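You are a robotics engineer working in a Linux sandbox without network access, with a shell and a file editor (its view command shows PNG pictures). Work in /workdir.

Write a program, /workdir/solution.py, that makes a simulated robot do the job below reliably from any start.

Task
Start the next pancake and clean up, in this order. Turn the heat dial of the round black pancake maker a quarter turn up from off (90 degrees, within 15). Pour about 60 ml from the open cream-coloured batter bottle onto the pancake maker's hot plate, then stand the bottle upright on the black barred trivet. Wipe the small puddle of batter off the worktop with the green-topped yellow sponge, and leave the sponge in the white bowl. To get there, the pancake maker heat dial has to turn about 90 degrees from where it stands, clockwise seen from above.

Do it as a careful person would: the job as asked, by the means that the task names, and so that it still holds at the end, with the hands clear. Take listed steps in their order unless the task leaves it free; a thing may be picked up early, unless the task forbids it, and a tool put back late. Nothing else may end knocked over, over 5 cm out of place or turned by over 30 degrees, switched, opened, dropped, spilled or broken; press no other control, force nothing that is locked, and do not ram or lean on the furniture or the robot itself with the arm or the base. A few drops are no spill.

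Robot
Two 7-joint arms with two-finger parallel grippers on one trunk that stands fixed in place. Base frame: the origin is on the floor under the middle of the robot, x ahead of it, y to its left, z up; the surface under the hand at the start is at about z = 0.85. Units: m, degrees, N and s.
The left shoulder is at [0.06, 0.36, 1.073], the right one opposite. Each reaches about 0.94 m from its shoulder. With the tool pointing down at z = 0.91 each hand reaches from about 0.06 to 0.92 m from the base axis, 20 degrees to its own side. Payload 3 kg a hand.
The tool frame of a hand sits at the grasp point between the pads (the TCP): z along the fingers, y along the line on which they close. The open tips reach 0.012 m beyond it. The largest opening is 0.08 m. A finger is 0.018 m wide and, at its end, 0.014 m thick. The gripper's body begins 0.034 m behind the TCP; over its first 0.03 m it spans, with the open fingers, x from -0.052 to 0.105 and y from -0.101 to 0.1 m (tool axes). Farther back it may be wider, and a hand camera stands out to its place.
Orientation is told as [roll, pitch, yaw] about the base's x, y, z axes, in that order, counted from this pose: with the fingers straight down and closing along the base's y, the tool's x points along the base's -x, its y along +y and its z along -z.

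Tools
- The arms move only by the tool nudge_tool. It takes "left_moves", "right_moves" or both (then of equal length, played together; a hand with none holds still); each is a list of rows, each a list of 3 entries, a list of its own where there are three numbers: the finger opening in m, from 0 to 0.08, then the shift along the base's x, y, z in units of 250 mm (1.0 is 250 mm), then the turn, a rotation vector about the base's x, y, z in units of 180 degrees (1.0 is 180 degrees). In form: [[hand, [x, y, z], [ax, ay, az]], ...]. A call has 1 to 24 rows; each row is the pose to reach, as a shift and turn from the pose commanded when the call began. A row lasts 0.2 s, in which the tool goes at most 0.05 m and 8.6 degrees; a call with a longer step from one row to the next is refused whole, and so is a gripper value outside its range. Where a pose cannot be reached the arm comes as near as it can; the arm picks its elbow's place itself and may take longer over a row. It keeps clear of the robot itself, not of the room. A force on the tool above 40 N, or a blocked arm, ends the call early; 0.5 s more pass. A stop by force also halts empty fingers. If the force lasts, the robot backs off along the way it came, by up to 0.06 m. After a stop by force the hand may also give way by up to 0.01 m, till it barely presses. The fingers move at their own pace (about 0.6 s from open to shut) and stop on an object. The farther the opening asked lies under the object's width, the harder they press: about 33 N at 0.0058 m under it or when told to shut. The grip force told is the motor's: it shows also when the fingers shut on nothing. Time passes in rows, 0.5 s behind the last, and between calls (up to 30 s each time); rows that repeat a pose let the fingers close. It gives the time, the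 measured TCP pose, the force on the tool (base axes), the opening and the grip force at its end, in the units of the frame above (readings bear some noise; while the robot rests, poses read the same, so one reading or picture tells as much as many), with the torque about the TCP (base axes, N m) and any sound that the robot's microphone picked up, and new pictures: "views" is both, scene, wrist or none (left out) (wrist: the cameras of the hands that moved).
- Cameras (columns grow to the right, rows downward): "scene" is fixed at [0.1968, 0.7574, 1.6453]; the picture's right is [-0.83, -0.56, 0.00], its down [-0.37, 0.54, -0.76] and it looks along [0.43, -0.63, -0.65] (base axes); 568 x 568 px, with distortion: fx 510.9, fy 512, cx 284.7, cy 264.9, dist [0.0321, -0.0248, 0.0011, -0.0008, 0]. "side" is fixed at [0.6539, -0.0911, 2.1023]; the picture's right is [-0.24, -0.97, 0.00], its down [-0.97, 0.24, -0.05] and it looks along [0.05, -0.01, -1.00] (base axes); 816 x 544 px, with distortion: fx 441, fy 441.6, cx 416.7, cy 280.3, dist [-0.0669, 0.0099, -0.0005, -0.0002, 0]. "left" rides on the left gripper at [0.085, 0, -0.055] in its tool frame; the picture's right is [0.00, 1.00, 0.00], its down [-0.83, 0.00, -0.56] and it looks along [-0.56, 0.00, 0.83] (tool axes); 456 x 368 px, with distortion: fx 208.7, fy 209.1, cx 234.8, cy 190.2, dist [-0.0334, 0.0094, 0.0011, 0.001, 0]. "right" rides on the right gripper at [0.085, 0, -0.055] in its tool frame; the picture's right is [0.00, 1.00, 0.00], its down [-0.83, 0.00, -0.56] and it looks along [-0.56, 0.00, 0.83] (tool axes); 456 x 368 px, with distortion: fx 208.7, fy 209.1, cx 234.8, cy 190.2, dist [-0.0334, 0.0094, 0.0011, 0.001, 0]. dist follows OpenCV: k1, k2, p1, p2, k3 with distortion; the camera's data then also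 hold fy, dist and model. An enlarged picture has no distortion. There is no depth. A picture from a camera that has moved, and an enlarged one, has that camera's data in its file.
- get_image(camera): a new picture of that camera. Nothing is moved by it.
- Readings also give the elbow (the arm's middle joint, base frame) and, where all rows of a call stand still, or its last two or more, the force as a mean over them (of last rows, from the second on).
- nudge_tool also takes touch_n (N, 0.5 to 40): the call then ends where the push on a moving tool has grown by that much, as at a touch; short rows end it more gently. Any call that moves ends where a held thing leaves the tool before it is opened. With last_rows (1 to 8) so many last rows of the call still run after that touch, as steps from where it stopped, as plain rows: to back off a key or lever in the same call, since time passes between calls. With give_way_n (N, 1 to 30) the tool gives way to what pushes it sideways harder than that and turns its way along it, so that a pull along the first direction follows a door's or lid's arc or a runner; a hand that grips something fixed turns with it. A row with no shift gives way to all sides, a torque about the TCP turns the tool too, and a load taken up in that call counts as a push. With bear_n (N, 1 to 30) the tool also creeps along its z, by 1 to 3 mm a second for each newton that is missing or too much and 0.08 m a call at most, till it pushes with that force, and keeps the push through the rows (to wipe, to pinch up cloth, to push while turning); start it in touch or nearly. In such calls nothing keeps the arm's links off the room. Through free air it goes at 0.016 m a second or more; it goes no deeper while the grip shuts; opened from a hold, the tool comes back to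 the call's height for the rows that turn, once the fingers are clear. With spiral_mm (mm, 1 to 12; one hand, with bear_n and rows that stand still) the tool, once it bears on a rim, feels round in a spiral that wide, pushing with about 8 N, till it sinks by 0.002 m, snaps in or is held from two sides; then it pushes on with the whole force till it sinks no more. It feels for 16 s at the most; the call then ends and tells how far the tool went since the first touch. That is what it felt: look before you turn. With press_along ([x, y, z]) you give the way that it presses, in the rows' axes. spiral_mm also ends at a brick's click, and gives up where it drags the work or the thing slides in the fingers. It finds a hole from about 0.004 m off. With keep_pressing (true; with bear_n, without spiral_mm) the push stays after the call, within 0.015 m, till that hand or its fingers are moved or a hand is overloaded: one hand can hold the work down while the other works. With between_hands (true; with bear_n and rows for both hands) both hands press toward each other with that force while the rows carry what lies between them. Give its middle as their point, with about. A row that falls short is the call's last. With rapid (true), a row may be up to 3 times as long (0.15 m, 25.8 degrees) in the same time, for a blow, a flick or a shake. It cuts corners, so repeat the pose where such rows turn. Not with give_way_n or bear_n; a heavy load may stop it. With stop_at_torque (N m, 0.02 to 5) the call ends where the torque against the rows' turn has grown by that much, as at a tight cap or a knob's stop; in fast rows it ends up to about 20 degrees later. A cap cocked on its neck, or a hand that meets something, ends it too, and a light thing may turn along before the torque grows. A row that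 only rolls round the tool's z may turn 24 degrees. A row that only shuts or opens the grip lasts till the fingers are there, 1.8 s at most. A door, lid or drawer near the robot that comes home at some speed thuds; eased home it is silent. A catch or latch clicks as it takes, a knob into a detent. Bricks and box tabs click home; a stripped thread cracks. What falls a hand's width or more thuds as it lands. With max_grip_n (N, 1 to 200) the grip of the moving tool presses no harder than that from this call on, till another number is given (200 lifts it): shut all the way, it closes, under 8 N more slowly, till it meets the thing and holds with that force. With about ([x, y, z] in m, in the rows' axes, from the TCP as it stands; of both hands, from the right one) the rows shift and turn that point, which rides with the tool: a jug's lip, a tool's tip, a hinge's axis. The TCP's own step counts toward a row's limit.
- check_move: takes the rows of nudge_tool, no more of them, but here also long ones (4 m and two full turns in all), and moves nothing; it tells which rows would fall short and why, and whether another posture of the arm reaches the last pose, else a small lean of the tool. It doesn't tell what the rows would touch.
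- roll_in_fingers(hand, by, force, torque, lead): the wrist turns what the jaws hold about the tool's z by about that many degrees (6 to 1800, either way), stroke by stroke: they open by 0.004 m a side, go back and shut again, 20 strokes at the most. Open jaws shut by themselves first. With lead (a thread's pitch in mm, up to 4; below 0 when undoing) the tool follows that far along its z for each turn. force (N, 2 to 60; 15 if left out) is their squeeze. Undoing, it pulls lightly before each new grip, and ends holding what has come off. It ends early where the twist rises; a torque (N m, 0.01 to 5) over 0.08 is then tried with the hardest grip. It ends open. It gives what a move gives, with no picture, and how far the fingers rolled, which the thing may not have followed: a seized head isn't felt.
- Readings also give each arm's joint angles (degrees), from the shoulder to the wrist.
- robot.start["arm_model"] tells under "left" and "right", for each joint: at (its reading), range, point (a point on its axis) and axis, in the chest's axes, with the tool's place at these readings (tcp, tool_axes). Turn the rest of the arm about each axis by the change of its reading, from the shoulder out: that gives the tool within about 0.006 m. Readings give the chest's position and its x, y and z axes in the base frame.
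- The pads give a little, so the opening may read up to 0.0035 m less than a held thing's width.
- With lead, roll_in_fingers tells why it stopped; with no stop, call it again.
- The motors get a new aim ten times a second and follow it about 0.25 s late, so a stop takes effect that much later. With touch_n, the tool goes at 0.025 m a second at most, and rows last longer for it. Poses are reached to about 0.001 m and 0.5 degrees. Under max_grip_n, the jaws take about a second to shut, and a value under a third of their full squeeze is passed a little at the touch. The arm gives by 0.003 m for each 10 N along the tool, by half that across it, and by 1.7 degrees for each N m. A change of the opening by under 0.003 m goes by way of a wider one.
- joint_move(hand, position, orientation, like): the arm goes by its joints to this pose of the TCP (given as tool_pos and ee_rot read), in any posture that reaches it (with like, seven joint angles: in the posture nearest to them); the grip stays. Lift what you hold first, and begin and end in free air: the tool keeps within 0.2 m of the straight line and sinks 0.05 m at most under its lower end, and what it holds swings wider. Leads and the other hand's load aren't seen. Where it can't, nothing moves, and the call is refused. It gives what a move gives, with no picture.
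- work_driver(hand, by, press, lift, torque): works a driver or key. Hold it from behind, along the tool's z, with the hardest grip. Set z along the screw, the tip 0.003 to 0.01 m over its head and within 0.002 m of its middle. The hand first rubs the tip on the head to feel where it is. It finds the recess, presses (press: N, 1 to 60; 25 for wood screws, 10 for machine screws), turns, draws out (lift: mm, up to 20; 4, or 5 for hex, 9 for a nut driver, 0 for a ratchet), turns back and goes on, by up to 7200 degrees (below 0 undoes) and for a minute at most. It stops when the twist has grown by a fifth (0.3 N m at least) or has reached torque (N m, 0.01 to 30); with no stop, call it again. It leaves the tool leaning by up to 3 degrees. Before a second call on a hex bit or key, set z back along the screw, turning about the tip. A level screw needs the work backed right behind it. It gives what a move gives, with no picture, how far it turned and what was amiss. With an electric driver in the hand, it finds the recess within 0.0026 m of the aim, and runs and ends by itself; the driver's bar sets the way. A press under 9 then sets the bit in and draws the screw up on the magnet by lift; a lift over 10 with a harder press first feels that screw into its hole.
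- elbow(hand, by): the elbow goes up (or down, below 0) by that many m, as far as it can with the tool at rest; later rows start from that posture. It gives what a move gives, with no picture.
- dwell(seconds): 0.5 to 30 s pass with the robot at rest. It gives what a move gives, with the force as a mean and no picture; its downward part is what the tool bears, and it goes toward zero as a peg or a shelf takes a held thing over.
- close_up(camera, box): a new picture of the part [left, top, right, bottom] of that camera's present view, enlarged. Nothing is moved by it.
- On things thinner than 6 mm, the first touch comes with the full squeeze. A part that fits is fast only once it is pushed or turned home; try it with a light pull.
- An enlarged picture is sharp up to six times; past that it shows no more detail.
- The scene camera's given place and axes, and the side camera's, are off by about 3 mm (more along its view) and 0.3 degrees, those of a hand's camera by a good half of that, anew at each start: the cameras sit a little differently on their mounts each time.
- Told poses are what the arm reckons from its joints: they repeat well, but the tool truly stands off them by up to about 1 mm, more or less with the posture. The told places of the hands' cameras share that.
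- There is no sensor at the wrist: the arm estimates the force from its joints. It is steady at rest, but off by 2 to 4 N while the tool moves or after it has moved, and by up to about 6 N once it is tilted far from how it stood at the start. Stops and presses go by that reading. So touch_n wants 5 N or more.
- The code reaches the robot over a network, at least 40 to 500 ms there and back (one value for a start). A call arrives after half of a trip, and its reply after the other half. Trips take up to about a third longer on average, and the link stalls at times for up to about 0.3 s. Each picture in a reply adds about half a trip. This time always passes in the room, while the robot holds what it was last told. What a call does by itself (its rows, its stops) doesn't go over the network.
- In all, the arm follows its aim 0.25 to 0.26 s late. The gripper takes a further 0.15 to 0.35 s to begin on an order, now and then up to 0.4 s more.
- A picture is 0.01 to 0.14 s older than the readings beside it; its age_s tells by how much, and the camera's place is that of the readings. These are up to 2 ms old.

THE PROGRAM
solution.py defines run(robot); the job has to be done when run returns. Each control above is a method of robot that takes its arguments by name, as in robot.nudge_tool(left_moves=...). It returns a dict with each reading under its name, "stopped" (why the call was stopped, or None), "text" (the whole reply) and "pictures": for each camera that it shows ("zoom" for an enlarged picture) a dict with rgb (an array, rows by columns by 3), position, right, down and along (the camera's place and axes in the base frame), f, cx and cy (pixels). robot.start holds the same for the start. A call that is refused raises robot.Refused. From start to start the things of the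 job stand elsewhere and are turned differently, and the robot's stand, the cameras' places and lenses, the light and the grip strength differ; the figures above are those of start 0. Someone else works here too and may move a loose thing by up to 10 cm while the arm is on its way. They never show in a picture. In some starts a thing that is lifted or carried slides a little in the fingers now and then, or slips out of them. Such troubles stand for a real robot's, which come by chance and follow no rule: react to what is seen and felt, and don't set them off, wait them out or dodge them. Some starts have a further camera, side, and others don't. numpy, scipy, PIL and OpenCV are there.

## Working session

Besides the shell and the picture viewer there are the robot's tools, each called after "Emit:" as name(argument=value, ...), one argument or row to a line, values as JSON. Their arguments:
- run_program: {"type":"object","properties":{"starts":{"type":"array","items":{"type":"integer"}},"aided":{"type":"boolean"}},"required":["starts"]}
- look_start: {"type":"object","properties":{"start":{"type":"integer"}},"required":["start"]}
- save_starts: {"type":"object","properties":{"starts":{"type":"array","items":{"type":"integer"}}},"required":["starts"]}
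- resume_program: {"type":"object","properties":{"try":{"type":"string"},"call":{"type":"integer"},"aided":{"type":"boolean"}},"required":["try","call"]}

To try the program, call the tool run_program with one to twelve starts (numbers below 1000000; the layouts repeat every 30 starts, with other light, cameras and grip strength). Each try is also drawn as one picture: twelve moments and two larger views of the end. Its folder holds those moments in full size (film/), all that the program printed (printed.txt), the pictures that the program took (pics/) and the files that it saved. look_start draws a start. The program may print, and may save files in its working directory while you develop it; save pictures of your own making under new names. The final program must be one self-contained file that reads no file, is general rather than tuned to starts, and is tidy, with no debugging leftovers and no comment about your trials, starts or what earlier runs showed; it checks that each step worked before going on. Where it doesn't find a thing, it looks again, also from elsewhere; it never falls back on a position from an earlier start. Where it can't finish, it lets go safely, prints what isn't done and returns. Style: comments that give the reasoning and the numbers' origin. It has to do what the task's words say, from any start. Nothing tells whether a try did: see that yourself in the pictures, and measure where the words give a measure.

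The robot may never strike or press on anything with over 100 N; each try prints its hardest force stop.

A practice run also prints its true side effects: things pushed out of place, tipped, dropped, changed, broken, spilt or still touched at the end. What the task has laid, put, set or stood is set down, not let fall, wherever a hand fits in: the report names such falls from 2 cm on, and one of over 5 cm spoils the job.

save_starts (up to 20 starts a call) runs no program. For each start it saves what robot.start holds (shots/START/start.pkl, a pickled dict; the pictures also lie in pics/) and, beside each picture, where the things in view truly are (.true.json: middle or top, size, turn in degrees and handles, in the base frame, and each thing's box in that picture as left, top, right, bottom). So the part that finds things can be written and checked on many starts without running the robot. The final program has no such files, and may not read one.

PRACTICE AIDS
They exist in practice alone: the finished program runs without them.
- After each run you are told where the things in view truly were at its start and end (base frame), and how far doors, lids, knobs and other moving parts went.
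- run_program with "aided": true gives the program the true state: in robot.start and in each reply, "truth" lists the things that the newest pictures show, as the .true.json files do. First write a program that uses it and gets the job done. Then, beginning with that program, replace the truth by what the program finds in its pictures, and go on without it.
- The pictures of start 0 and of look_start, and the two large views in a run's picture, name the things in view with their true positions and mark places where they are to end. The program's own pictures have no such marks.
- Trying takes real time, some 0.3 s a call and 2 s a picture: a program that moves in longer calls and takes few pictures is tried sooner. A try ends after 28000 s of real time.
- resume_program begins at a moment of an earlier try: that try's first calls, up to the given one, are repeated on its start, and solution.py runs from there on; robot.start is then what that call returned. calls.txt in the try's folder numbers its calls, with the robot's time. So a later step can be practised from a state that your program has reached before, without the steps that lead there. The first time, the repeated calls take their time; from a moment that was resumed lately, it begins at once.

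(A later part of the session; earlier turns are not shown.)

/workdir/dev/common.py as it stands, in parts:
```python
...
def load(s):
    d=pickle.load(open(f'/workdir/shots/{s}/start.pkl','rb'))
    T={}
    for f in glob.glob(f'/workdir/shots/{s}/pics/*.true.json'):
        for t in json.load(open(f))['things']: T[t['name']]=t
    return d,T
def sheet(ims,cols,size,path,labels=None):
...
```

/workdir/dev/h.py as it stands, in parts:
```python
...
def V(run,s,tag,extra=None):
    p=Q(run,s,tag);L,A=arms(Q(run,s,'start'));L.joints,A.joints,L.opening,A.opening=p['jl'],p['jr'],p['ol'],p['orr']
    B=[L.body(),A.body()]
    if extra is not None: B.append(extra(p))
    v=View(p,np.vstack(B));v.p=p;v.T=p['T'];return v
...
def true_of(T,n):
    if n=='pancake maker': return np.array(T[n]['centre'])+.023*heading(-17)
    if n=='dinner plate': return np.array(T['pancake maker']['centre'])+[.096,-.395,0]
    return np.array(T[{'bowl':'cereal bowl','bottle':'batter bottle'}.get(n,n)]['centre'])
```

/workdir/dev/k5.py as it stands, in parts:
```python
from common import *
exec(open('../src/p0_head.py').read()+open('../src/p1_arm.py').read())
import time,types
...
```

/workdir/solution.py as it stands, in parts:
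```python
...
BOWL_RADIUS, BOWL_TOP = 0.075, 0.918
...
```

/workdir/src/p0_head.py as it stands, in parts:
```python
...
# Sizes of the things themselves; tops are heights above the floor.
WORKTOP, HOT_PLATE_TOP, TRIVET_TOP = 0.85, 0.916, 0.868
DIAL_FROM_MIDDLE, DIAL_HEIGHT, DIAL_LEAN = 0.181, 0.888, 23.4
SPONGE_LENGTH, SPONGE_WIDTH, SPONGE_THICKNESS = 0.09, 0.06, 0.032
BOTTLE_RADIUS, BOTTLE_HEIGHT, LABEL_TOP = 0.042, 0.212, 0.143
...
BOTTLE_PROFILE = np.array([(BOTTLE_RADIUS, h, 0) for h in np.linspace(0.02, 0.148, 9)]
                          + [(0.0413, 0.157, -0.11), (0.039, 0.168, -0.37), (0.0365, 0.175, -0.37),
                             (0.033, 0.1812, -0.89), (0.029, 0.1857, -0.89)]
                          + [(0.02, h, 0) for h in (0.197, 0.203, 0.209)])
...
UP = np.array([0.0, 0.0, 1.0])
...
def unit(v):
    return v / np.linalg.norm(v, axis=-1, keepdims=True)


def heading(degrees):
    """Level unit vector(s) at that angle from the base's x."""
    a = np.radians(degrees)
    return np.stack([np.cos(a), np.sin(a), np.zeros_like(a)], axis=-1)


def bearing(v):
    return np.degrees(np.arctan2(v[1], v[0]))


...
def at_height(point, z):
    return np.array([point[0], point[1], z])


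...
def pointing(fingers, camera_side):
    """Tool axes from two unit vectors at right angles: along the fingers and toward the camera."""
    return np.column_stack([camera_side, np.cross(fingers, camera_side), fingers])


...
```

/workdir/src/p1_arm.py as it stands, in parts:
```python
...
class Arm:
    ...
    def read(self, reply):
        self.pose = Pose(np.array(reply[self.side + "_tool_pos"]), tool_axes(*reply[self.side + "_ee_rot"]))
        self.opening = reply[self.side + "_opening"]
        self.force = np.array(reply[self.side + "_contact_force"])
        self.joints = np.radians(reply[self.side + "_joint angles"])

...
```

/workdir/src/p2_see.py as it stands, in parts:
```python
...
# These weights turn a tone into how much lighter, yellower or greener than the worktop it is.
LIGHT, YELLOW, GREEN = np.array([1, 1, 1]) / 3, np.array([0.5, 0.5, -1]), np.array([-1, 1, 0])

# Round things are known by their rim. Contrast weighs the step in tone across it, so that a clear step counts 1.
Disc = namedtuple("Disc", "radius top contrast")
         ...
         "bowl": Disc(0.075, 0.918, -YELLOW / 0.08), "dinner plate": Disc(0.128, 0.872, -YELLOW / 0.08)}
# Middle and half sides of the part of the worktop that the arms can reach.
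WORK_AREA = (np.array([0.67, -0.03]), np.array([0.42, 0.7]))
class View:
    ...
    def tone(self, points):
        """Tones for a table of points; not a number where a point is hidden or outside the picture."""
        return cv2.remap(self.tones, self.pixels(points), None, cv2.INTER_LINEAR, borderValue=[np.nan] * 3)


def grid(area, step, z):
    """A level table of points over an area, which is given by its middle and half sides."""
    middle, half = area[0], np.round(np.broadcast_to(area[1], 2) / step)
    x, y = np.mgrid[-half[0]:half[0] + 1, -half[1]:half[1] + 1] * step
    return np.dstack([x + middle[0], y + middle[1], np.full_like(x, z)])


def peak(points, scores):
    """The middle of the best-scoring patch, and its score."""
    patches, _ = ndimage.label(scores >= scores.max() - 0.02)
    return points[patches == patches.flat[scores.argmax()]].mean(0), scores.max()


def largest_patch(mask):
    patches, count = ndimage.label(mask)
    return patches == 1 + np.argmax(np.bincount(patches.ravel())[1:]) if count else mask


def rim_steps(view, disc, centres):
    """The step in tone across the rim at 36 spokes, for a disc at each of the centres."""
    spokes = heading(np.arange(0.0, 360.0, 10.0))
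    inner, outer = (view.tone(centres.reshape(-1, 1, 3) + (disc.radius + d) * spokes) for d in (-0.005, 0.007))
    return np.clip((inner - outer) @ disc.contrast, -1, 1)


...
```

View /workdir/view/a.png

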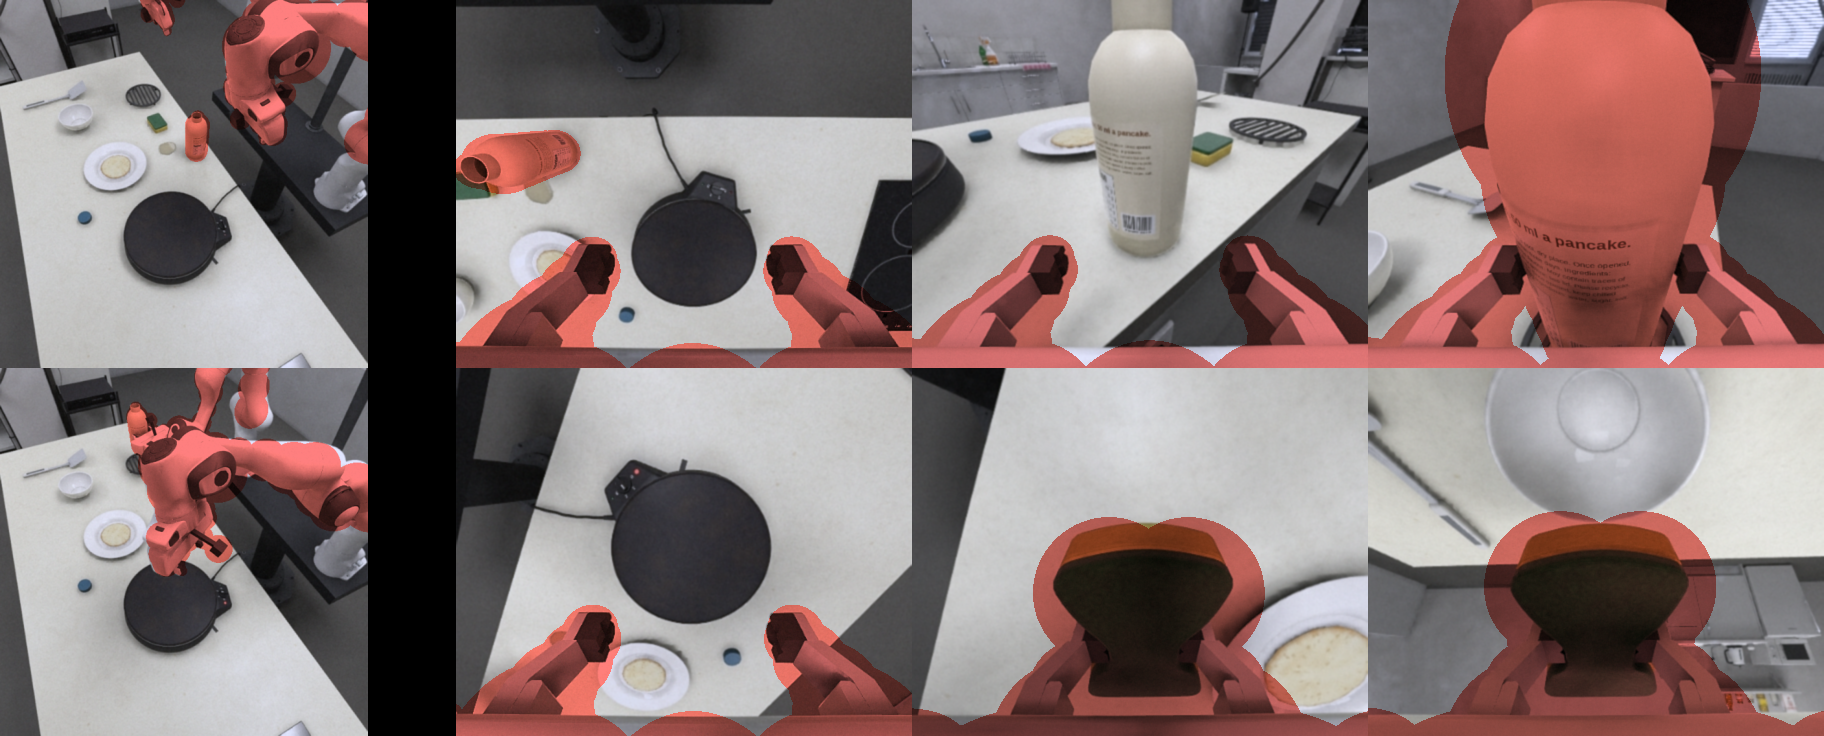

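```bash
cd /workdir && cat > /tmp/t.py <<'EOF'
exec(open('/workdir/dev/h.py').read())
from collections import defaultdict
S=defaultdict(list)
sp=heading(np.arange(0,360,10.))
def add(n,v,P):
    t=v.tone(np.array(P).reshape(1,-1,3))[0];t=t[np.isfinite(t[:,0])]
    if len(t): S[n].append(np.c_[t@LIGHT,t@YELLOW,t@GREEN])
for s in [1,3,6,7,8,9,10,11,12,13,19,26]:
    tags=['s1_left','s1_right','s1_scene']+(['b0_right','b1_right','b2_right','t2_right','w0_right'] if s in(6,11,12,13,19) else [])
    for tg in tags:
        v=V(13,s,tg);T=v.T;b=true_of(T,'bottle')-.106*UP;k='' if tg[0]=='s' else '*'
        n=unit(np.cross(v.eye-b,UP))
        add('bot shoulder'+k,v,[b+.17*UP]);add('bot edge'+k,v,[b+.16*UP+n*d for d in(-.03,.03)]);add('bot neck'+k,v,[b+.2*UP+.02*unit(at_height(v.eye-b,0))])
        if tg not in('b2_right','t2_right'): add('mouth'+k,v,[b+.212*UP])
        v=V(13,s,tg,bottle_of)
        if tg[0] in 'sw':
            add('bowl',v,at_height(true_of(T,'bowl'),.918)+.06*sp);add('bowl out',v,at_height(true_of(T,'bowl'),.918)+.092*sp);add('dish',v,at_height(true_of(T,'dinner plate'),.872)+.11*sp)
            add('trivet',v,at_height(true_of(T,'trivet'),.868)+.085*sp);add('maker',v,at_height(true_of(T,'pancake maker'),.916)+.12*sp)
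            add('sponge',v,at_height(true_of(T,'sponge'),.882)+.012*sp);pud=at_height(np.array(T['pancake maker']['centre'])+[-.13,-.4,0],.85)
            add('puddle',v,pud+.012*sp);add('top',v,pud+.06*sp);add('pancake',v,at_height(true_of(T,'dinner plate'),.865)+.04*sp)
np.set_printoptions(precision=2,suppress=True,linewidth=200)
for n in sorted(S):
    a=np.vstack(S[n]);q=np.percentile(a,[2,10,50,90,98],axis=0).T;print('%14s'%n,'L',q[0],'Y',q[1],'G',q[2])
# sponge clearances over the layouts
for s in range(30):
    d,T=load(s);c=np.array(T['sponge']['corners']);m=np.array(T['sponge']['centre']);u=unit(c[1]-c[0]);w=np.cross(UP,u)
    o=[]
    for n,r in(('dinner plate',.128),('trivet',.09),('bowl',.075)):
        q=true_of(T,n)-m;o.append(round(1000*(np.hypot(max(abs(q@u)-.009,0),abs(q@w)-.03)-r)))
    print(s,round(bearing(u)),o,end=' | ')
EOF
python3 /tmp/t.py
```

```text
      bot edge L [-0.31 -0.17 -0.06 -0.    0.03] Y [0.04 0.04 0.05 0.06 0.07] G [-0.03 -0.03 -0.02 -0.02 -0.01]
     bot edge* L [-0.3  -0.18 -0.07  0.01  0.03] Y [0.04 0.04 0.05 0.06 0.07] G [-0.03 -0.03 -0.02 -0.02 -0.02]
      bot neck L [-0.47 -0.44 -0.36 -0.28 -0.23] Y [0.08 0.08 0.09 0.11 0.13] G [-0.04 -0.04 -0.03 -0.03 -0.02]
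     bot neck* L [-0.4  -0.34 -0.25 -0.19 -0.16] Y [0.06 0.06 0.07 0.09 0.1 ] G [-0.04 -0.03 -0.03 -0.03 -0.02]
  bot shoulder L [-0.44 -0.42 -0.19  0.06  0.07] Y [0.   0.02 0.06 0.1  0.11] G [-0.04 -0.04 -0.03 -0.01 -0.01]
 bot shoulder* L [-0.27 -0.15 -0.01  0.1   0.12] Y [0.02 0.02 0.03 0.05 0.07] G [-0.03 -0.03 -0.02 -0.01 -0.01]
          bowl L [-0.24 -0.19 -0.09  0.03  0.11] Y [-0.07 -0.06 -0.06 -0.05 -0.04] G [-0.01 -0.    0.    0.01  0.01]
      bowl out L [-0.59 -0.4  -0.09  0.04  0.07] Y [-0.02 -0.01  0.01  0.03  0.04] G [-0.01 -0.01 -0.    0.    0.01]
          dish L [-0.01  0.03  0.1   0.14  0.18] Y [-0.09 -0.08 -0.07 -0.06 -0.06] G [-0.    0.    0.01  0.01  0.01]
         maker L [-1.71 -1.61 -1.47 -1.29 -1.17] Y [-0.13 -0.12 -0.08 -0.04 -0.01] G [-0.09 -0.07 -0.04 -0.02 -0.  ]
         mouth L [-1.8  -1.58 -1.03 -0.71 -0.68] Y [0.09 0.1  0.15 0.26 0.32] G [-0.07 -0.06 -0.05 -0.04 -0.03]
        mouth* L [-1.09 -1.08 -0.67 -0.59 -0.58] Y [0.1  0.1  0.1  0.17 0.17] G [-0.06 -0.05 -0.04 -0.03 -0.03]
       pancake L [-0.15 -0.11 -0.06 -0.02 -0.01] Y [0.08 0.09 0.11 0.15 0.16] G [-0.05 -0.04 -0.03 -0.02 -0.01]
        puddle L [-0.35 -0.3  -0.26 -0.21 -0.18] Y [0.1  0.12 0.14 0.15 0.2 ] G [-0.08 -0.04 -0.04 -0.03 -0.02]
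        sponge L [-1.37 -1.19 -1.05 -0.88 -0.83] Y [-0.    0.01  0.03  0.05  0.08] G [0.29 0.34 0.46 0.56 0.59]
           top L [-0.26 -0.08  0.02  0.07  0.09] Y [-0.02 -0.01  0.    0.01  0.02] G [-0.01 -0.    0.    0.01  0.01]
        trivet L [-1.36 -1.23 -0.98 -0.49 -0.12] Y [-0.11 -0.08 -0.04 -0.01  0.01] G [-0.02 -0.01  0.    0.02  0.03]
0 80 [171, 90, 360] | 1 83 [47, 246, 122] | 2 0 [43, 98, 166] | 3 0 [43, 119, 215] | 4 0 [43, 95, 222] | 5 0 [43, 122, 242] | 6 54 [143, 74, 135] | 7 1 [183, 71, 323] | 8 0 [43, 50, 184] | 9 16 [189, 88, 343] | 10 0 [43, 167, 202] | 11 3 [137, 99, 254] | 12 52 [149, 76, 150] | 13 0 [43, 144, 173] | 14 0 [43, 93, 183] | 15 0 [43, 103, 184] | 16 27 [74, 111, 43] | 17 0 [43, 75, 127] | 18 42 [189, 61, 183] | 19 0 [43, 50, 96] | 20 8 [164, 86, 291] | 21 0 [43, 107, 226] | 22 51 [84, 162, 77] | 23 0 [43, 158, 124] | 24 84 [184, 81, 346] | 25 79 [107, 239, 238] | 26 1 [225, 40, 269] | 27 85 [182, 237, 311] | 28 77 [158, 99, 133] | 29 0 [43, 196, 248] | 
```

```bash
cd /workdir && python3 - <<'EOF'
s=open('src/p2_see.py').read()
a=s.index('# Round things are known');b=s.index('# Middle and half sides')
s=s[:a]+s[b:]
s=s.replace('''np.array([-1, 1, 0])

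# Middle''','''np.array([-1, 1, 0])
# Middle''')
a=s.index('def rim_steps')
s=s[:a]+'''def ramp(value, none, full):
    return np.clip((value - none) / (full - none), 0, 1)


# Each colour's limits lie between the thing's own tone and that of the worktop, shaded or not.
def black(tone):
    return ramp(tone @ LIGHT, -0.35, -0.65) * ramp(tone @ GREEN, 0.2, 0.1)


def white(tone):
    return ramp(tone @ YELLOW, -0.015, -0.045) * ramp(tone @ LIGHT, -0.9, -0.7)


def cream(tone):
    return ramp(tone @ (YELLOW - GREEN), 0.02, 0.05) * ramp(tone @ LIGHT, -0.9, -0.7)


def dim_cream(tone):
    return ramp(tone @ LIGHT, -0.3, -0.5) * ramp(tone @ YELLOW, 0.02, 0.06) * ramp(tone @ GREEN, 0.05, 0.0)


def batter(tone):
    return ramp(tone @ (YELLOW - GREEN), 0.05, 0.11) * ramp(tone @ YELLOW, 0.45, 0.35) * ramp(tone @ LIGHT, -0.9, -0.7)


# Round things are known by their colour in a band within the rim, and by its lack in a band without.
Disc = namedtuple("Disc", "radius height band colour")
DISCS = {"pancake maker": Disc(0.158, 0.9, 0.03, black), "trivet": Disc(0.09, TRIVET_TOP, 0.01, black),
         "bowl": Disc(0.075, BOWL_TOP, 0.012, white), "dinner plate": Disc(0.128, 0.872, 0.02, white)}


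def find_disc(view, area, disc):
    """The middle of a round thing within the area, or None."""
    step = 0.002
    n = int((disc.radius + disc.band) / step)
    points = grid((area[0], area[1] + n * step), step, disc.height)
    colour = disc.colour(view.tone(points))
    from_rim = step * np.hypot(*np.mgrid[-n:n + 1, -n:n + 1]) - disc.radius
    score, trust = 0, 1
    for side in (-1, 1):
        band = np.abs(side * from_rim - disc.band / 2) < disc.band / 2
        total, seen = (cv2.filter2D(a, -1, band / band.sum()) for a in (np.nan_to_num(colour), 1.0 * (colour >= 0)))
        score = score - side * total / np.maximum(seen, 0.01)
        trust = np.minimum(trust, ramp(seen, 0.2, 0.6))
    middle, score = peak(points[n:-n, n:-n], (score * trust)[n:-n, n:-n])
    LOG.append(score)
    return middle if score > 0.6 else None


def outline_clarity(view, feet, width):
    """How clear an edge runs along both sides of an upright bottle, for each place of its foot."""
    radius, height, slope = np.tile(BOTTLE_PROFILE, (2, 1)).T
    to_eye = view.eye - feet.reshape(-1, 1, 3)
    # The outline is where the line of sight grazes the wall.
    cosine = (radius + slope * (to_eye[..., 2] - height)) / np.hypot(to_eye[..., 0], to_eye[..., 1] + 1e-9)
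    aside = np.arccos(np.clip(cosine, -1, 1)) * np.repeat([1, -1], len(BOTTLE_PROFILE))
    outward = heading(np.degrees(np.arctan2(to_eye[..., 1], to_eye[..., 0]) + aside))
    wall = view.eye - to_eye + radius[:, None] * outward + height[:, None] * UP
    across = unit(outward - slope[:, None] * UP) * width
    deep, inner, outer = (view.tone(wall + k * across) for k in (-2, -1, 1))
    # An edge stands out from the shading within, and above its label the bottle is cream.
    edge = np.linalg.norm(outer - inner, axis=-1) - np.linalg.norm(inner - deep, axis=-1)
    clarity = np.tanh(np.maximum(edge, 0) / 0.15) * np.where(height > LABEL_TOP, cream(deep), 1)
    clarity = np.where(np.abs(cosine) < 1, clarity, np.nan).reshape(*feet.shape[:-1], 2, -1)
    sides = np.nansum(clarity, -1) / np.maximum(np.isfinite(clarity).sum(-1), 0.6 * len(BOTTLE_PROFILE))
    return np.sqrt(sides.prod(-1))


def fit_bottle(view, foot, heights=(0.0,)):
    """The foot of the upright bottle if it is within 2 cm of the given place, at one of these heights over it."""
    pixel = np.linalg.norm(view.eye - foot - BOTTLE_HEIGHT / 2 * UP) / view.focal[0]
    feet = np.array([grid((foot, 0.02), 0.001, foot[2] + h) for h in heights])
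    foot, score = peak(feet, outline_clarity(view, feet, max(0.0015, 2 * pixel)))
    LOG.append(score)
    return foot if score > 0.45 else None


def find_bottle(view, area, floor=WORKTOP):
    """The foot of the upright bottle, found by the dim inside of its mouth and proved by its outline."""
    mouth = find_disc(view, area, Disc(0.019, floor + BOTTLE_HEIGHT, 0.01, dim_cream))
    return None if mouth is None else fit_bottle(view, at_height(mouth, floor))


def find_sponge(view, area):
    """The sponge as (x, y, bearing of its length), or None. It may lie on any of its long faces."""
    points = grid(area, 0.0015, WORKTOP + SPONGE_THICKNESS)
    tone = view.tone(points)
    green, yellow = (tone @ GREEN > 0.2) & (tone @ YELLOW > -0.15), (tone @ YELLOW > 0.4) & (tone @ GREEN > -0.25)
    for mask in (green, ndimage.binary_closing(green | yellow, iterations=3)):
        face = points[largest_patch(mask)][:, :2]
        if len(face) > 500:
            # The sides of a rectangle are the square root of 12 times its points' spread.
            spread, directions = np.linalg.eigh(np.cov(face.T))
            width, length = np.sqrt(12 * spread)
            LOG.append((width, length))
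            if abs(length - SPONGE_LENGTH) < 0.013 and SPONGE_THICKNESS - 0.005 < width < SPONGE_WIDTH + 0.013:
                return np.array([*face.mean(0), bearing(directions[:, 1])])
    return None


def find_batter(view, area, z, besides=()):
    """Points 2 mm apart that cover the largest patch of batter on a level surface, outside the given cylinders."""
    points = grid(area, 0.002, z)
    mask = batter(view.tone(points)) > 0.5
    for x, y, radius, _ in besides:
        mask &= np.hypot(points[..., 0] - x, points[..., 1] - y) > radius
    return points[ndimage.binary_fill_holes(largest_patch(ndimage.binary_opening(mask, iterations=2)))]


def find_panel(view, maker):
    """Bearing of the control panel, which stands out of the pancake maker's round outline, or None."""
    bearings = np.arange(360.0)
    ring = at_height(maker, DIAL_HEIGHT) + np.linspace(0.183, 0.195, 5)[:, None, None] * heading(bearings)
    dark = black(view.tone(ring)).mean(0)
    inside, around = (ndimage.uniform_filter1d(np.nan_to_num(dark, nan=0.5), width, mode="wrap") for width in (27, 55))
    score = 2 * (inside - around)
    LOG.append(score.max())
    return bearing(heading(bearings[score > score.max() - 0.05]).sum(0)) if score.max() > 0.6 else None


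def panel_axes(facing):
    """Toward the dial's off mark, up the panel and into it, for a panel that faces that way."""
    into = -np.sin(np.radians(DIAL_LEAN)) * heading(facing) - np.cos(np.radians(DIAL_LEAN)) * UP
    return pointing(into, heading(facing - 90)).T


def read_dial(view, pivot, facing):
    """The dial's middle, found by the four white figures round it, and its turn from off; or None."""
    axes = panel_axes(facing)
    points = pivot + grid(((0, 0), 0.04), 0.0005, 0) @ axes
    light = np.nan_to_num(view.tone(points) @ LIGHT)
    paint = ndimage.gaussian_filter(ramp(ndimage.white_tophat(light, 7), 0.2, 0.6), 4)
    figures = np.round(0.021 * heading(np.arange(0.0, 181.0, 60.0))[:, :2] / 0.0005)
    marks = np.prod([ndimage.shift(paint, -offset, order=0) for offset in figures], 0) ** 0.25
    pivot, score = peak(points, marks)
    # The pointer is a white line on the outer part of the knob's bar.
    turns = np.arange(-90.0, 270.0)
    pointer = pivot + (np.linspace(0.007, 0.014, 8)[:, None, None] * heading(turns) - [0, 0, KNOB_HEIGHT]) @ axes
    shine = np.nan_to_num(view.tone(pointer) @ LIGHT).mean(0)
    shine -= np.median(shine)
    LOG.append((score, shine.max()))
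    return (pivot, turns[shine > 0.7 * shine.max()].mean()) if score > 0.08 and shine.max() > 0.3 else None
LOG=[]
'''
open('src/p2_see.py','w').write(s)
s=open('src/p0_head.py').read()
s=s.replace('WORKTOP, HOT_PLATE_TOP, TRIVET_TOP = 0.85, 0.916, 0.868','WORKTOP, HOT_PLATE_TOP, TRIVET_TOP, BOWL_TOP = 0.85, 0.916, 0.868, 0.918').replace('DIAL_LEAN = 0.181, 0.888, 23.4','DIAL_LEAN, KNOB_HEIGHT = 0.181, 0.888, 23.4, 0.014')
open('src/p0_head.py','w').write(s)
EOF
cat > /tmp/t.py <<'EOF'
exec(open('/workdir/dev/h.py').read())
def fm(c,t):
    l=' '.join('%.2f'%x for x in np.ravel(LOG));LOG.clear()
    return ('   none  ' if c is None else '%4d %4d'%tuple(((c[:2]-t[:2])*1000).round()))+' '+l
for s in [1,3,6,7,8,9,10,11,12,13,19,26]:
  for c in('left','right','scene'):
    t=time.time();v=V(13,s,'s1_'+c);T=v.T;o=f'{s:2d} {c[0]}'
    for n,d in DISCS.items(): o+=f' |{n[:2]} '+fm(find_disc(v,WORK_AREA,d),true_of(T,n))
    c_=find_sponge(v,WORK_AREA);LOG[:]=np.ravel(LOG[-1:])*10;o+=' |sp '+fm(c_,true_of(T,'sponge')).ljust(19)
    o+=' |bot '+fm(find_bottle(v,WORK_AREA),true_of(T,'bottle'))
    if c=='left':
        m=find_disc(v,WORK_AREA,DISCS['pancake maker']);f=find_panel(v,m);o+=' |pan %s %.2f'%(f and round(f,1),LOG[-1]);LOG.clear()
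    print(o)
print(time.time()-t)
EOF
python3 /tmp/t.py
```

```text
 1 l |pa    5   -2 0.78 |tr    none   0.24 |bo    none   0.31 |di   -1   -1 0.95 |sp   -4    3 0.59 0.86 |bot    none   0.41 |pan None 0.59
 1 r |pa    none   0.23 |tr    0   -2 0.73 |bo   -1   -1 0.89 |di   -1   -2 0.96 |sp   -4   -3 0.61 0.92 |bot    none   0.33
 1 s |pa   17   -6 0.70 |tr    none   0.59 |bo    2   -6 0.86 |di    2   -6 0.95 |sp    3   -5 0.63 0.92 |bot   17    0 0.80 0.82
 3 l |pa    1   -5 0.73 |tr    none   0.27 |bo  -10   -6 0.67 |di   -6   -5 0.83 |sp   -9   -2 0.64 0.91 |bot   -6   10 0.81 0.80 |pan None 0.50
 3 r |pa    none   0.29 |tr   -3    2 0.91 |bo   -5    2 0.90 |di   -2    2 0.96 |sp   -3    1 0.63 0.93 |bot    none   0.48
 3 s |pa  -20   18 0.60 |tr    6   -8 0.61 |bo    0   -5 0.88 |di   -2   -3 0.94 |sp    2   -7 0.61 0.92 |bot  -16    3 0.65 0.86
 6 l |pa    6    0 0.73 |tr    none   0.23 |bo    none   0.32 |di   -4    3 0.72 |sp    none   0.27 0.76 |bot    none   0.42 |pan None 0.50
 6 r |pa    none   0.28 |tr   -1    1 0.79 |bo   -2    0 0.88 |di   -3   -2 0.95 |sp   -2   -1 0.61 0.91 |bot   -3  -11 0.72 0.69
 6 s |pa    none   0.60 |tr    none   0.59 |bo    2    9 0.89 |di    0    8 0.94 |sp    5    8 0.60 0.91 |bot   16    1 0.79 0.92
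 7 l |pa   10   -3 0.76 |tr    none   0.22 |bo    none   0.59 |di    2   -5 0.78 |sp    6    2 0.57 0.85 |bot    1   10 0.75 0.79 |pan None 0.53
 7 r |pa    none   0.51 |tr   -1   -2 0.91 |bo   -1   -2 0.87 |di    0   -2 0.95 |sp   -1   -2 0.61 0.90 |bot    8 -121 0.60 0.47
 7 s |pa    none   0.52 |tr    4    7 0.77 |bo    3    8 0.92 |di    3   11 0.96 |sp    3    8 0.64 0.91 |bot    none   0.58
 8 l |pa    9   -2 0.72 |tr    none   0.23 |bo    none   0.30 |di    none   0.44 |sp   -3    6 0.59 0.84 |bot -149  304 0.67 0.47 |pan None 0.50
 8 r |pa    none   0.32 |tr   -2   -2 0.88 |bo   -3    0 0.87 |di   -4   -3 0.94 |sp   -3   -3 0.62 0.91 |bot   -1  -10 0.76 0.65
 8 s |pa    7    1 0.68 |tr    4   -5 0.73 |bo    5   -6 0.85 |di    4   -5 0.95 |sp    3   -4 0.61 0.91 |bot    6    0 0.82 0.85
 9 l |pa    6   -3 0.78 |tr    none   0.22 |bo    none   0.30 |di   -2   -1 0.79 |sp    4   12 0.51 0.86 |bot    none   0.55 |pan None 0.56
 9 r |pa    none   0.50 |tr   -5   -1 0.84 |bo   -9   -1 0.85 |di   -7   -4 0.94 |sp   -5   -3 0.59 0.88 |bot    none   0.47
 9 s |pa    none   0.56 |tr   15   -4 0.82 |bo    8   -1 0.92 |di    8   -3 0.94 |sp   13   -5 0.61 0.89 |bot    none   0.58
10 l |pa    9    0 0.75 |tr    none   0.24 |bo    none   0.49 |di    4   -1 0.94 |sp    3    2 0.64 0.89 |bot    none   0.29 |pan None 0.54
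10 r |pa    none   0.21 |tr   -1   -2 0.89 |bo   -2   -1 0.88 |di   -2   -1 0.95 |sp   -2   -3 0.61 0.91 |bot    none   0.33
10 s |pa   -1   -7 0.66 |tr    none   0.56 |bo  -15    3 0.82 |di  -14    1 0.94 |sp  -16    7 0.63 0.89 |bot  -16    4 0.82 0.83
11 l |pa    4   -2 0.76 |tr    none   0.22 |bo    none   0.37 |di    none   0.52 |sp    3   19 0.46 0.96 |bot   -4  -17 0.80 0.68 |pan None 0.52
11 r |pa    none   0.50 |tr   -3    0 0.90 |bo   -8    0 0.87 |di   -7   -3 0.94 |sp   -5   -4 0.60 0.90 |bot   -7  -15 0.71 0.65
11 s |pa    7    2 0.64 |tr    6    3 0.68 |bo    4   -2 0.80 |di    4   -2 0.95 |sp    5    3 0.58 0.90 |bot    5    2 0.70 0.80
12 l |pa    8   -2 0.77 |tr    none   0.23 |bo    none   0.27 |di    0   -5 0.93 |sp    none             |bot    none   0.41 |pan None 0.55
12 r |pa    none   0.42 |tr    1   -1 0.84 |bo   -1   -1 0.89 |di    0    0 0.95 |sp   -1   -1 0.60 0.90 |bot    2  -13 0.76 0.84
12 s |pa    none   0.58 |tr    none   0.51 |bo   -1    4 0.84 |di   -1    3 0.95 |sp    4   12 0.55 0.88 |bot    6   11 0.69 0.92
13 l |pa    4    0 0.76 |tr    none   0.24 |bo   -1   -1 0.87 |di    0   -1 0.94 |sp   -1    1 0.61 0.88 |bot    none   0.26 |pan 165.0 0.61
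13 r |pa    none   0.21 |tr   -2    0 0.92 |bo   -1    0 0.89 |di   -2    1 0.94 |sp   -2    0 0.62 0.91 |bot    4  -10 0.74 0.71
13 s |pa    none   0.51 |tr    0    5 0.70 |bo    2    5 0.90 |di    2    9 0.91 |sp    2    5 0.66 0.92 |bot   -1   10 0.82 0.92
19 l |pa    7    1 0.79 |tr    none   0.32 |bo    none   0.31 |di    0    5 0.72 |sp    0    9 0.62 0.88 |bot    none   0.33 |pan None 0.56
19 r |pa    none   0.49 |tr    0   -3 0.88 |bo    0   -3 0.88 |di    0   -3 0.94 |sp   -1   -4 0.61 0.91 |bot    8  -20 0.75 0.69
19 s |pa    4   -9 0.66 |tr    none   0.30 |bo   -5    3 0.85 |di   -4    2 0.94 |sp   -6    7 0.65 0.90 |bot   -8   16 0.83 0.82
26 l |pa   14   -1 0.70 |tr    none   0.22 |bo    none   0.27 |di    3   -3 0.93 |sp    none             |bot    none   0.25 |pan None 0.50
26 r |pa  -25  -38 0.61 |tr    0    1 0.85 |bo   -1    2 0.87 |di   -1    0 0.94 |sp   -1    0 0.60 0.91 |bot   -1  -13 0.76 0.73
26 s |pa   16  -20 0.63 |tr    none   0.59 |bo    none   0.19 |di   10   -7 0.92 |sp  -22   17 0.34 1.01 |bot    none   0.56
0.8723163604736328
```

```bash
cd /workdir && cat > /tmp/t.py <<'EOF'
exec(open('/workdir/dev/h.py').read())
ims=[]
for s,tg in [(1,'s1_left'),(26,'s1_left'),(13,'s1_left'),(11,'park_left')]:
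    v=V(13,s,tg);c=true_of(v.T,'pancake maker');P=grid((c,.25),.001,.9);t=v.tone(P)
    im=np.clip(np.exp(np.nan_to_num(t)*.7)*220,0,255).astype(np.uint8)
    for r in(150,160,183,195): cv2.circle(im,(250,250),r,(255,0,0),1)
    ims.append(im)
sheet(ims,4,(480,480),'view/a.png')
EOF
python3 /tmp/t.py
```

```text
(no output)
```

View /workdir/view/a.png

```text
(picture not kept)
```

```bash
cd /workdir && python3 - <<'EOF'
s=open('src/p2_see.py').read()
s=s.replace('Disc(0.158, 0.9, 0.03, black)','Disc(0.158, 0.912, 0.03, black)')
s=s.replace('np.linspace(0.183, 0.195, 5)','np.linspace(0.188, 0.198, 5)').replace('if score.max() > 0.6 else None','if score.max() > 0.4 else None')
s=s.replace('ramp(tone @ LIGHT, -0.3, -0.5) * ramp(tone @ YELLOW, 0.02, 0.06)','ramp(tone @ LIGHT, -0.35, -0.55) * ramp(tone @ YELLOW, 0.03, 0.07)')
s=s.replace('''    return None if mouth is None else fit_bottle(view, at_height(mouth, floor))''','''    if mouth is None or fit_bottle(view, at_height(mouth, floor), 0.006) is None:
        return None
    return at_height(mouth, floor)''')
s=s.replace('def fit_bottle(view, foot, heights=(0.0,)):','def fit_bottle(view, foot, reach, heights=(0.0,)):').replace('grid((foot, 0.02), 0.001,','grid((foot, reach), 0.001,').replace('if it is within 2 cm of the given place','if it is within reach of the given place')
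s=s.replace('Disc(0.019, floor + BOTTLE_HEIGHT, 0.01, dim_cream)','Disc(0.018, floor + BOTTLE_HEIGHT, 0.016, dim_cream)')
open('src/p2_see.py','w').write(s)
EOF
cat >> dev/h.py <<'EOF'
def fm(c,t,n=2):
    l=' '.join('%.2f'%x for x in np.ravel(LOG));LOG.clear()
    return ('   none  ' if c is None else ' '.join('%4d'%x for x in ((c[:n]-t[:n])*1000).round()))+' '+l
EOF
cat > /tmp/t.py <<'EOF'
exec(open('/workdir/dev/h.py').read())
for s in [1,3,6,7,8,9,10,11,12,13,19,26]:
    o=f'{s:2d}'
    for c in('left','right','scene'):
        v=V(13,s,'s1_'+c);T=v.T
        o+=' |bot '+fm(find_bottle(v,WORK_AREA),true_of(T,'bottle')).ljust(19)
    v=V(13,s,'s1_left');m=find_disc(v,WORK_AREA,DISCS['pancake maker']);o+=' |mk '+fm(m,true_of(T,'pancake maker'));f=find_panel(v,m);o+=' |pan %s %.2f'%(f and round(f,1),LOG[-1]);LOG.clear()
    pv=at_height(m+DIAL_FROM_MIDDLE*heading(f),DIAL_HEIGHT);tp=np.array(T['pancake maker heat dial']['pivot']);o+=fm(pv,tp)
    for tg in('d0z','d1z'):
        r=read_dial(V(13,s,tg+'_left'),pv,f);o+=' |'+fm(r and r[0],tp)+' %.1f'%(r[1] if r else -99)
    print(o)
for s in [6,8,11,12,13,19,26]:
    o=f'{s:2d}'
    for tg in('b0','b1'):
        v=V(13,s,tg+'_right');b=true_of(v.T,'bottle')-.106*UP;o+=f' |{tg} '+fm(find_bottle(v,(b,.15)),b)
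    for tg in('b1','b2','b3','b4'):
        v=V(13,s,tg+'_right');b=true_of(v.T,'bottle')-.106*UP;o+=f' |{tg} '+fm(fit_bottle(v,b,.02),b)
        for a in range(0,360,45): fit_bottle(v,b+.06*heading(a),.02)
        o+=' (%.2f)'%max(LOG);LOG.clear()
    print(o)
for s in [6,9,11,12,13,19]:
    o=f'{s:2d}'
    for tg in('b6','b7','t0','t2'):
        v=V(13,s,tg+'_right');b=true_of(v.T,'bottle')-.106*UP;t=time.time();o+=f' |{tg} '+fm(fit_bottle(v,b,.012,np.arange(-.04,.011,.002)),b,3)
    v=V(13,s,'t2_right',bottle_of);o+=' |t2 triv '+fm(find_disc(v,(b,.15),DISCS['trivet']),true_of(v.T,'trivet'))
    v=V(13,s,'t0_scene',bottle_of);o+=' |t0 scene '+fm(find_disc(v,(b,.15),DISCS['trivet']),true_of(v.T,'trivet'))
    print(o);o='  '
    for tg in('w0','w1','w2'):
        v=V(13,s,tg+'_right',bottle_of);b=true_of(v.T,'sponge');r=find_sponge(v,(b,.2));LOG[:]=np.ravel(LOG)*10;o+=f' |{tg} '+fm(r,b)
    for tg,e in(('o0',sponge_of),('o3',None)):
        v=V(13,s,tg+'_right',e);b=true_of(v.T,'bowl');o+=f' |{tg} '+fm(find_disc(v,(b,.15),DISCS['bowl']),b)
    for tg,e in(('w0',bottle_of),('w5',sponge_of)):
        v=V(13,s,tg+'_right',e);pud=np.array(v.T['pancake maker']['centre'])+[-.13,-.4,0]
        P=find_batter(v,WORK_AREA,.85,[(*true_of(v.T,'dinner plate')[:2],.128,0),(*true_of(v.T,'sponge')[:2],.06,0)][:2 if tg=='w0' else 1]);o+=f' |{tg} {len(P)*.04:.1f}cm2 '+(fm(P.mean(0),pud)+str(np.ptp(P,axis=0)[:2].round(3)) if len(P) else '')
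    print(o)
EOF
python3 /tmp/t.py
```

```text
 1 |bot    none   0.45      |bot    none   0.38      |bot    3   -4 0.88 0.76 |mk   -5   -3 0.80 |pan 164.0 0.85  -6   -6  |   0    0 0.47 1.00 2.0 |   0    0 0.47 0.99 89.5
 3 |bot   -6   -3 0.93 0.70 |bot    none   0.55      |bot   -2   -5 0.78 0.83 |mk   -9   -6 0.78 |pan 164.0 0.78 -10   -8  |  -5   -1 0.38 1.03 1.0 |  -5   -1 0.39 1.04 89.0
 6 |bot    none   0.40      |bot    0   -3 0.91 0.66 |bot    5    6 0.90 0.91 |mk   -7    0 0.76 |pan 163.0 0.78  -7    0  |  -1    1 0.42 0.87 1.5 |  -1    1 0.43 0.99 90.0
 7 |bot    0   -3 0.86 0.63 |bot    none   0.64 0.24 |bot    none   0.65 0.29 |mk   -2   -2 0.80 |pan 164.5 0.79  -3   -7  |   1   -1 0.45 0.98 1.5 |   1   -1 0.46 1.01 88.5
 8 |bot    none   0.66 0.30 |bot    0   -3 0.92 0.63 |bot    0   -7 0.92 0.85 |mk   -5   -1 0.75 |pan 163.0 0.77  -5   -1  |   0    1 0.46 0.92 1.0 |  -1    1 0.47 1.00 90.5
 9 |bot    0    1 0.73 0.61 |bot    none   0.56      |bot   12   -8 0.76 0.91 |mk   -5   -4 0.80 |pan 164.0 0.84  -6   -6  |   0   -1 0.43 1.01 2.0 |   0   -1 0.42 0.99 90.0
10 |bot    none   0.33      |bot    none   0.43      |bot  -13    1 0.92 0.83 |mk    0   -1 0.80 |pan 164.5 0.81  -2   -6  |   3   -1 0.43 1.00 0.5 |   3   -1 0.43 1.01 89.5
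11 |bot   -3    3 0.91 0.60 |bot   -4   -8 0.86 0.62 |bot    4   -1 0.87 0.80 |mk   -9   -3 0.77 |pan 164.5 0.80 -11   -7  |  -2    0 0.39 1.00 2.5 |  -3    0 0.38 0.99 88.0
12 |bot    none   0.38      |bot    0   -1 0.88 0.69 |bot    3    7 0.83 0.92 |mk   -1   -2 0.82 |pan 164.5 0.80  -2   -6  |   0   -1 0.43 0.99 0.5 |   0   -1 0.44 1.03 89.5
13 |bot    none   0.29      |bot   -2    3 0.87 0.67 |bot   -2    9 0.91 0.92 |mk   -3   -3 0.82 |pan 164.0 0.83  -4   -5  |   1   -2 0.47 0.97 0.5 |   1   -1 0.46 0.99 89.5
19 |bot    none   0.36      |bot    1   -3 0.94 0.66 |bot   -5    1 0.94 0.74 |mk   -4    1 0.79 |pan 164.0 0.84  -5   -2  |   1    1 0.42 0.94 2.0 |   1    1 0.42 0.99 90.0
26 |bot    none   0.23      |bot   -1   -1 0.91 0.60 |bot    7   -8 0.76 0.90 |mk    3    0 0.78 |pan 163.0 0.70   3    0  |   3    0 0.39 0.96 -1.0 |   3   -1 0.37 1.03 90.0
 6 |b0    2   -1 0.94 0.77 |b1    1    0 0.86 0.85 |b1    1   -1 0.85 (0.49) |b2   -2    2 0.98 (0.58) |b3    1   -1 0.94 (0.48) |b4    none   0.42 (0.31)
 8 |b0    0    2 0.88 0.71 |b1   -2    4 0.82 0.85 |b1   -3    5 0.85 (0.45) |b2   -1    2 0.93 (0.47) |b3    1    1 0.89 (0.45) |b4    3   -8 0.46 (0.25)
11 |b0    2    2 0.94 0.72 |b1    0    4 0.84 0.76 |b1    1    1 0.76 (0.47) |b2    4    1 0.87 (0.53) |b3    4    0 0.91 (0.39) |b4    4   -1 0.45 (0.20)
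12 |b0    2    0 0.95 0.75 |b1    5   -2 0.89 0.84 |b1    2    0 0.84 (0.47) |b2   -1    2 0.98 (0.60) |b3   -1    2 0.91 (0.49) |b4    none   0.44 (0.29)
13 |b0   -3    1 0.92 0.68 |b1   -1    0 0.89 0.82 |b1   -4    1 0.82 (0.41) |b2   -5    3 0.90 (0.42) |b3   -5    2 0.86 (0.40) |b4    none   0.41 (0.20)
19 |b0    0    0 0.94 0.76 |b1    0    0 0.89 0.77 |b1   -2    2 0.77 (0.52) |b2   -1    1 0.98 (0.50) |b3    1   -1 0.92 (0.47) |b4   -1   -2 0.46 (0.33)
26 |b0   -4    1 0.91 0.63 |b1   -8    4 0.71 0.69 |b1    2   -4 0.70 (0.46) |b2    0   -3 0.78 (0.42) |b3   -1   -2 0.76 (0.41) |b4    none   0.44 (0.29)
 6 |b6    1   -1    8 0.59 |b7    2    1    9 0.51 |t0    1   -2    0 0.94 |t2    1    1   -2 0.99 |t2 triv    none   0.27 |t0 scene    none   0.44
   |w0    0    1 0.62 0.91 |w1    0    2 0.62 0.91 |w2   -1    2 0.61 0.91 |o0    none   0.45 |o3    none   0.41 |w0 29.0cm2   -8   -5 [0.068 0.052] |w5 0.0cm2 
 9 |b6    0   -3    8 0.51 |b7    0    0   -2 0.88 |t0   -1   -2   -1 0.92 |t2   -2   -1   -4 0.91 |t2 triv    none   0.29 |t0 scene   18   -5 0.68
   |w0   -5    0 0.60 0.90 |w1   -5   -2 0.60 0.89 |w2   -8   -3 0.59 0.88 |o0    none   0.53 |o3    none   0.42 |w0 39.0cm2  -13   -4 [0.074 0.066] |w5 0.0cm2 
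11 |b6    2    0    5 0.50 |b7    2    4   -2 0.90 |t0    1    0   -4 0.81 |t2    0    2   -4 0.94 |t2 triv    none   0.28 |t0 scene    none   0.33
   |w0   -3    1 0.61 0.91 |w1   -3    3 0.61 0.90 |w2   -3    5 0.59 0.89 |o0    none   0.16 |o3    none   0.38 |w0 39.4cm2  -12   -5 [0.076 0.066] |w5 0.0cm2 
12 |b6    2    0   10 0.62 |b7    2    0   -2 0.76 |t0    3    0   -2 0.75 |t2    0    5   -2 0.98 |t2 triv    none   0.22 |t0 scene    none   0.33
   |w0  -20   -3 0.54 0.63 0.55 0.83 |w1    1   -3 0.62 0.92 |w2    0   -3 0.62 0.92 |o0    none   0.41 |o3    none   0.29 |w0 41.4cm2   -8   -3 [0.076 0.07 ] |w5 0.0cm2 
13 |b6   -5    1   10 0.48 |b7   -6   -1   -2 0.63 |t0   -4    4   10 0.48 |t2   -5    5   -2 0.89 |t2 triv    none   0.22 |t0 scene    9   -3 0.61
   |w0   -2    1 0.62 0.93 |w1   -2    1 0.63 0.93 |w2   -2    2 0.64 0.95 |o0    none   0.52 |o3    none   0.36 |w0 41.7cm2  -10   -2 [0.076 0.068] |w5 0.0cm2 
19 |b6    1   -3    8 0.57 |b7    1   -2    0 0.72 |t0    0    2   -4 0.94 |t2   -1    4   -2 0.98 |t2 triv    none   0.28 |t0 scene    none   0.31
   |w0    0   -2 0.62 0.92 |w1    1   -2 0.63 0.93 |w2    1   -2 0.63 0.93 |o0    none   0.53 |o3    2   -2 0.63 |w0 29.0cm2   -7   -8 [0.068 0.052] |w5 8.8cm2  -29 -225 [0.042 0.032]
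```

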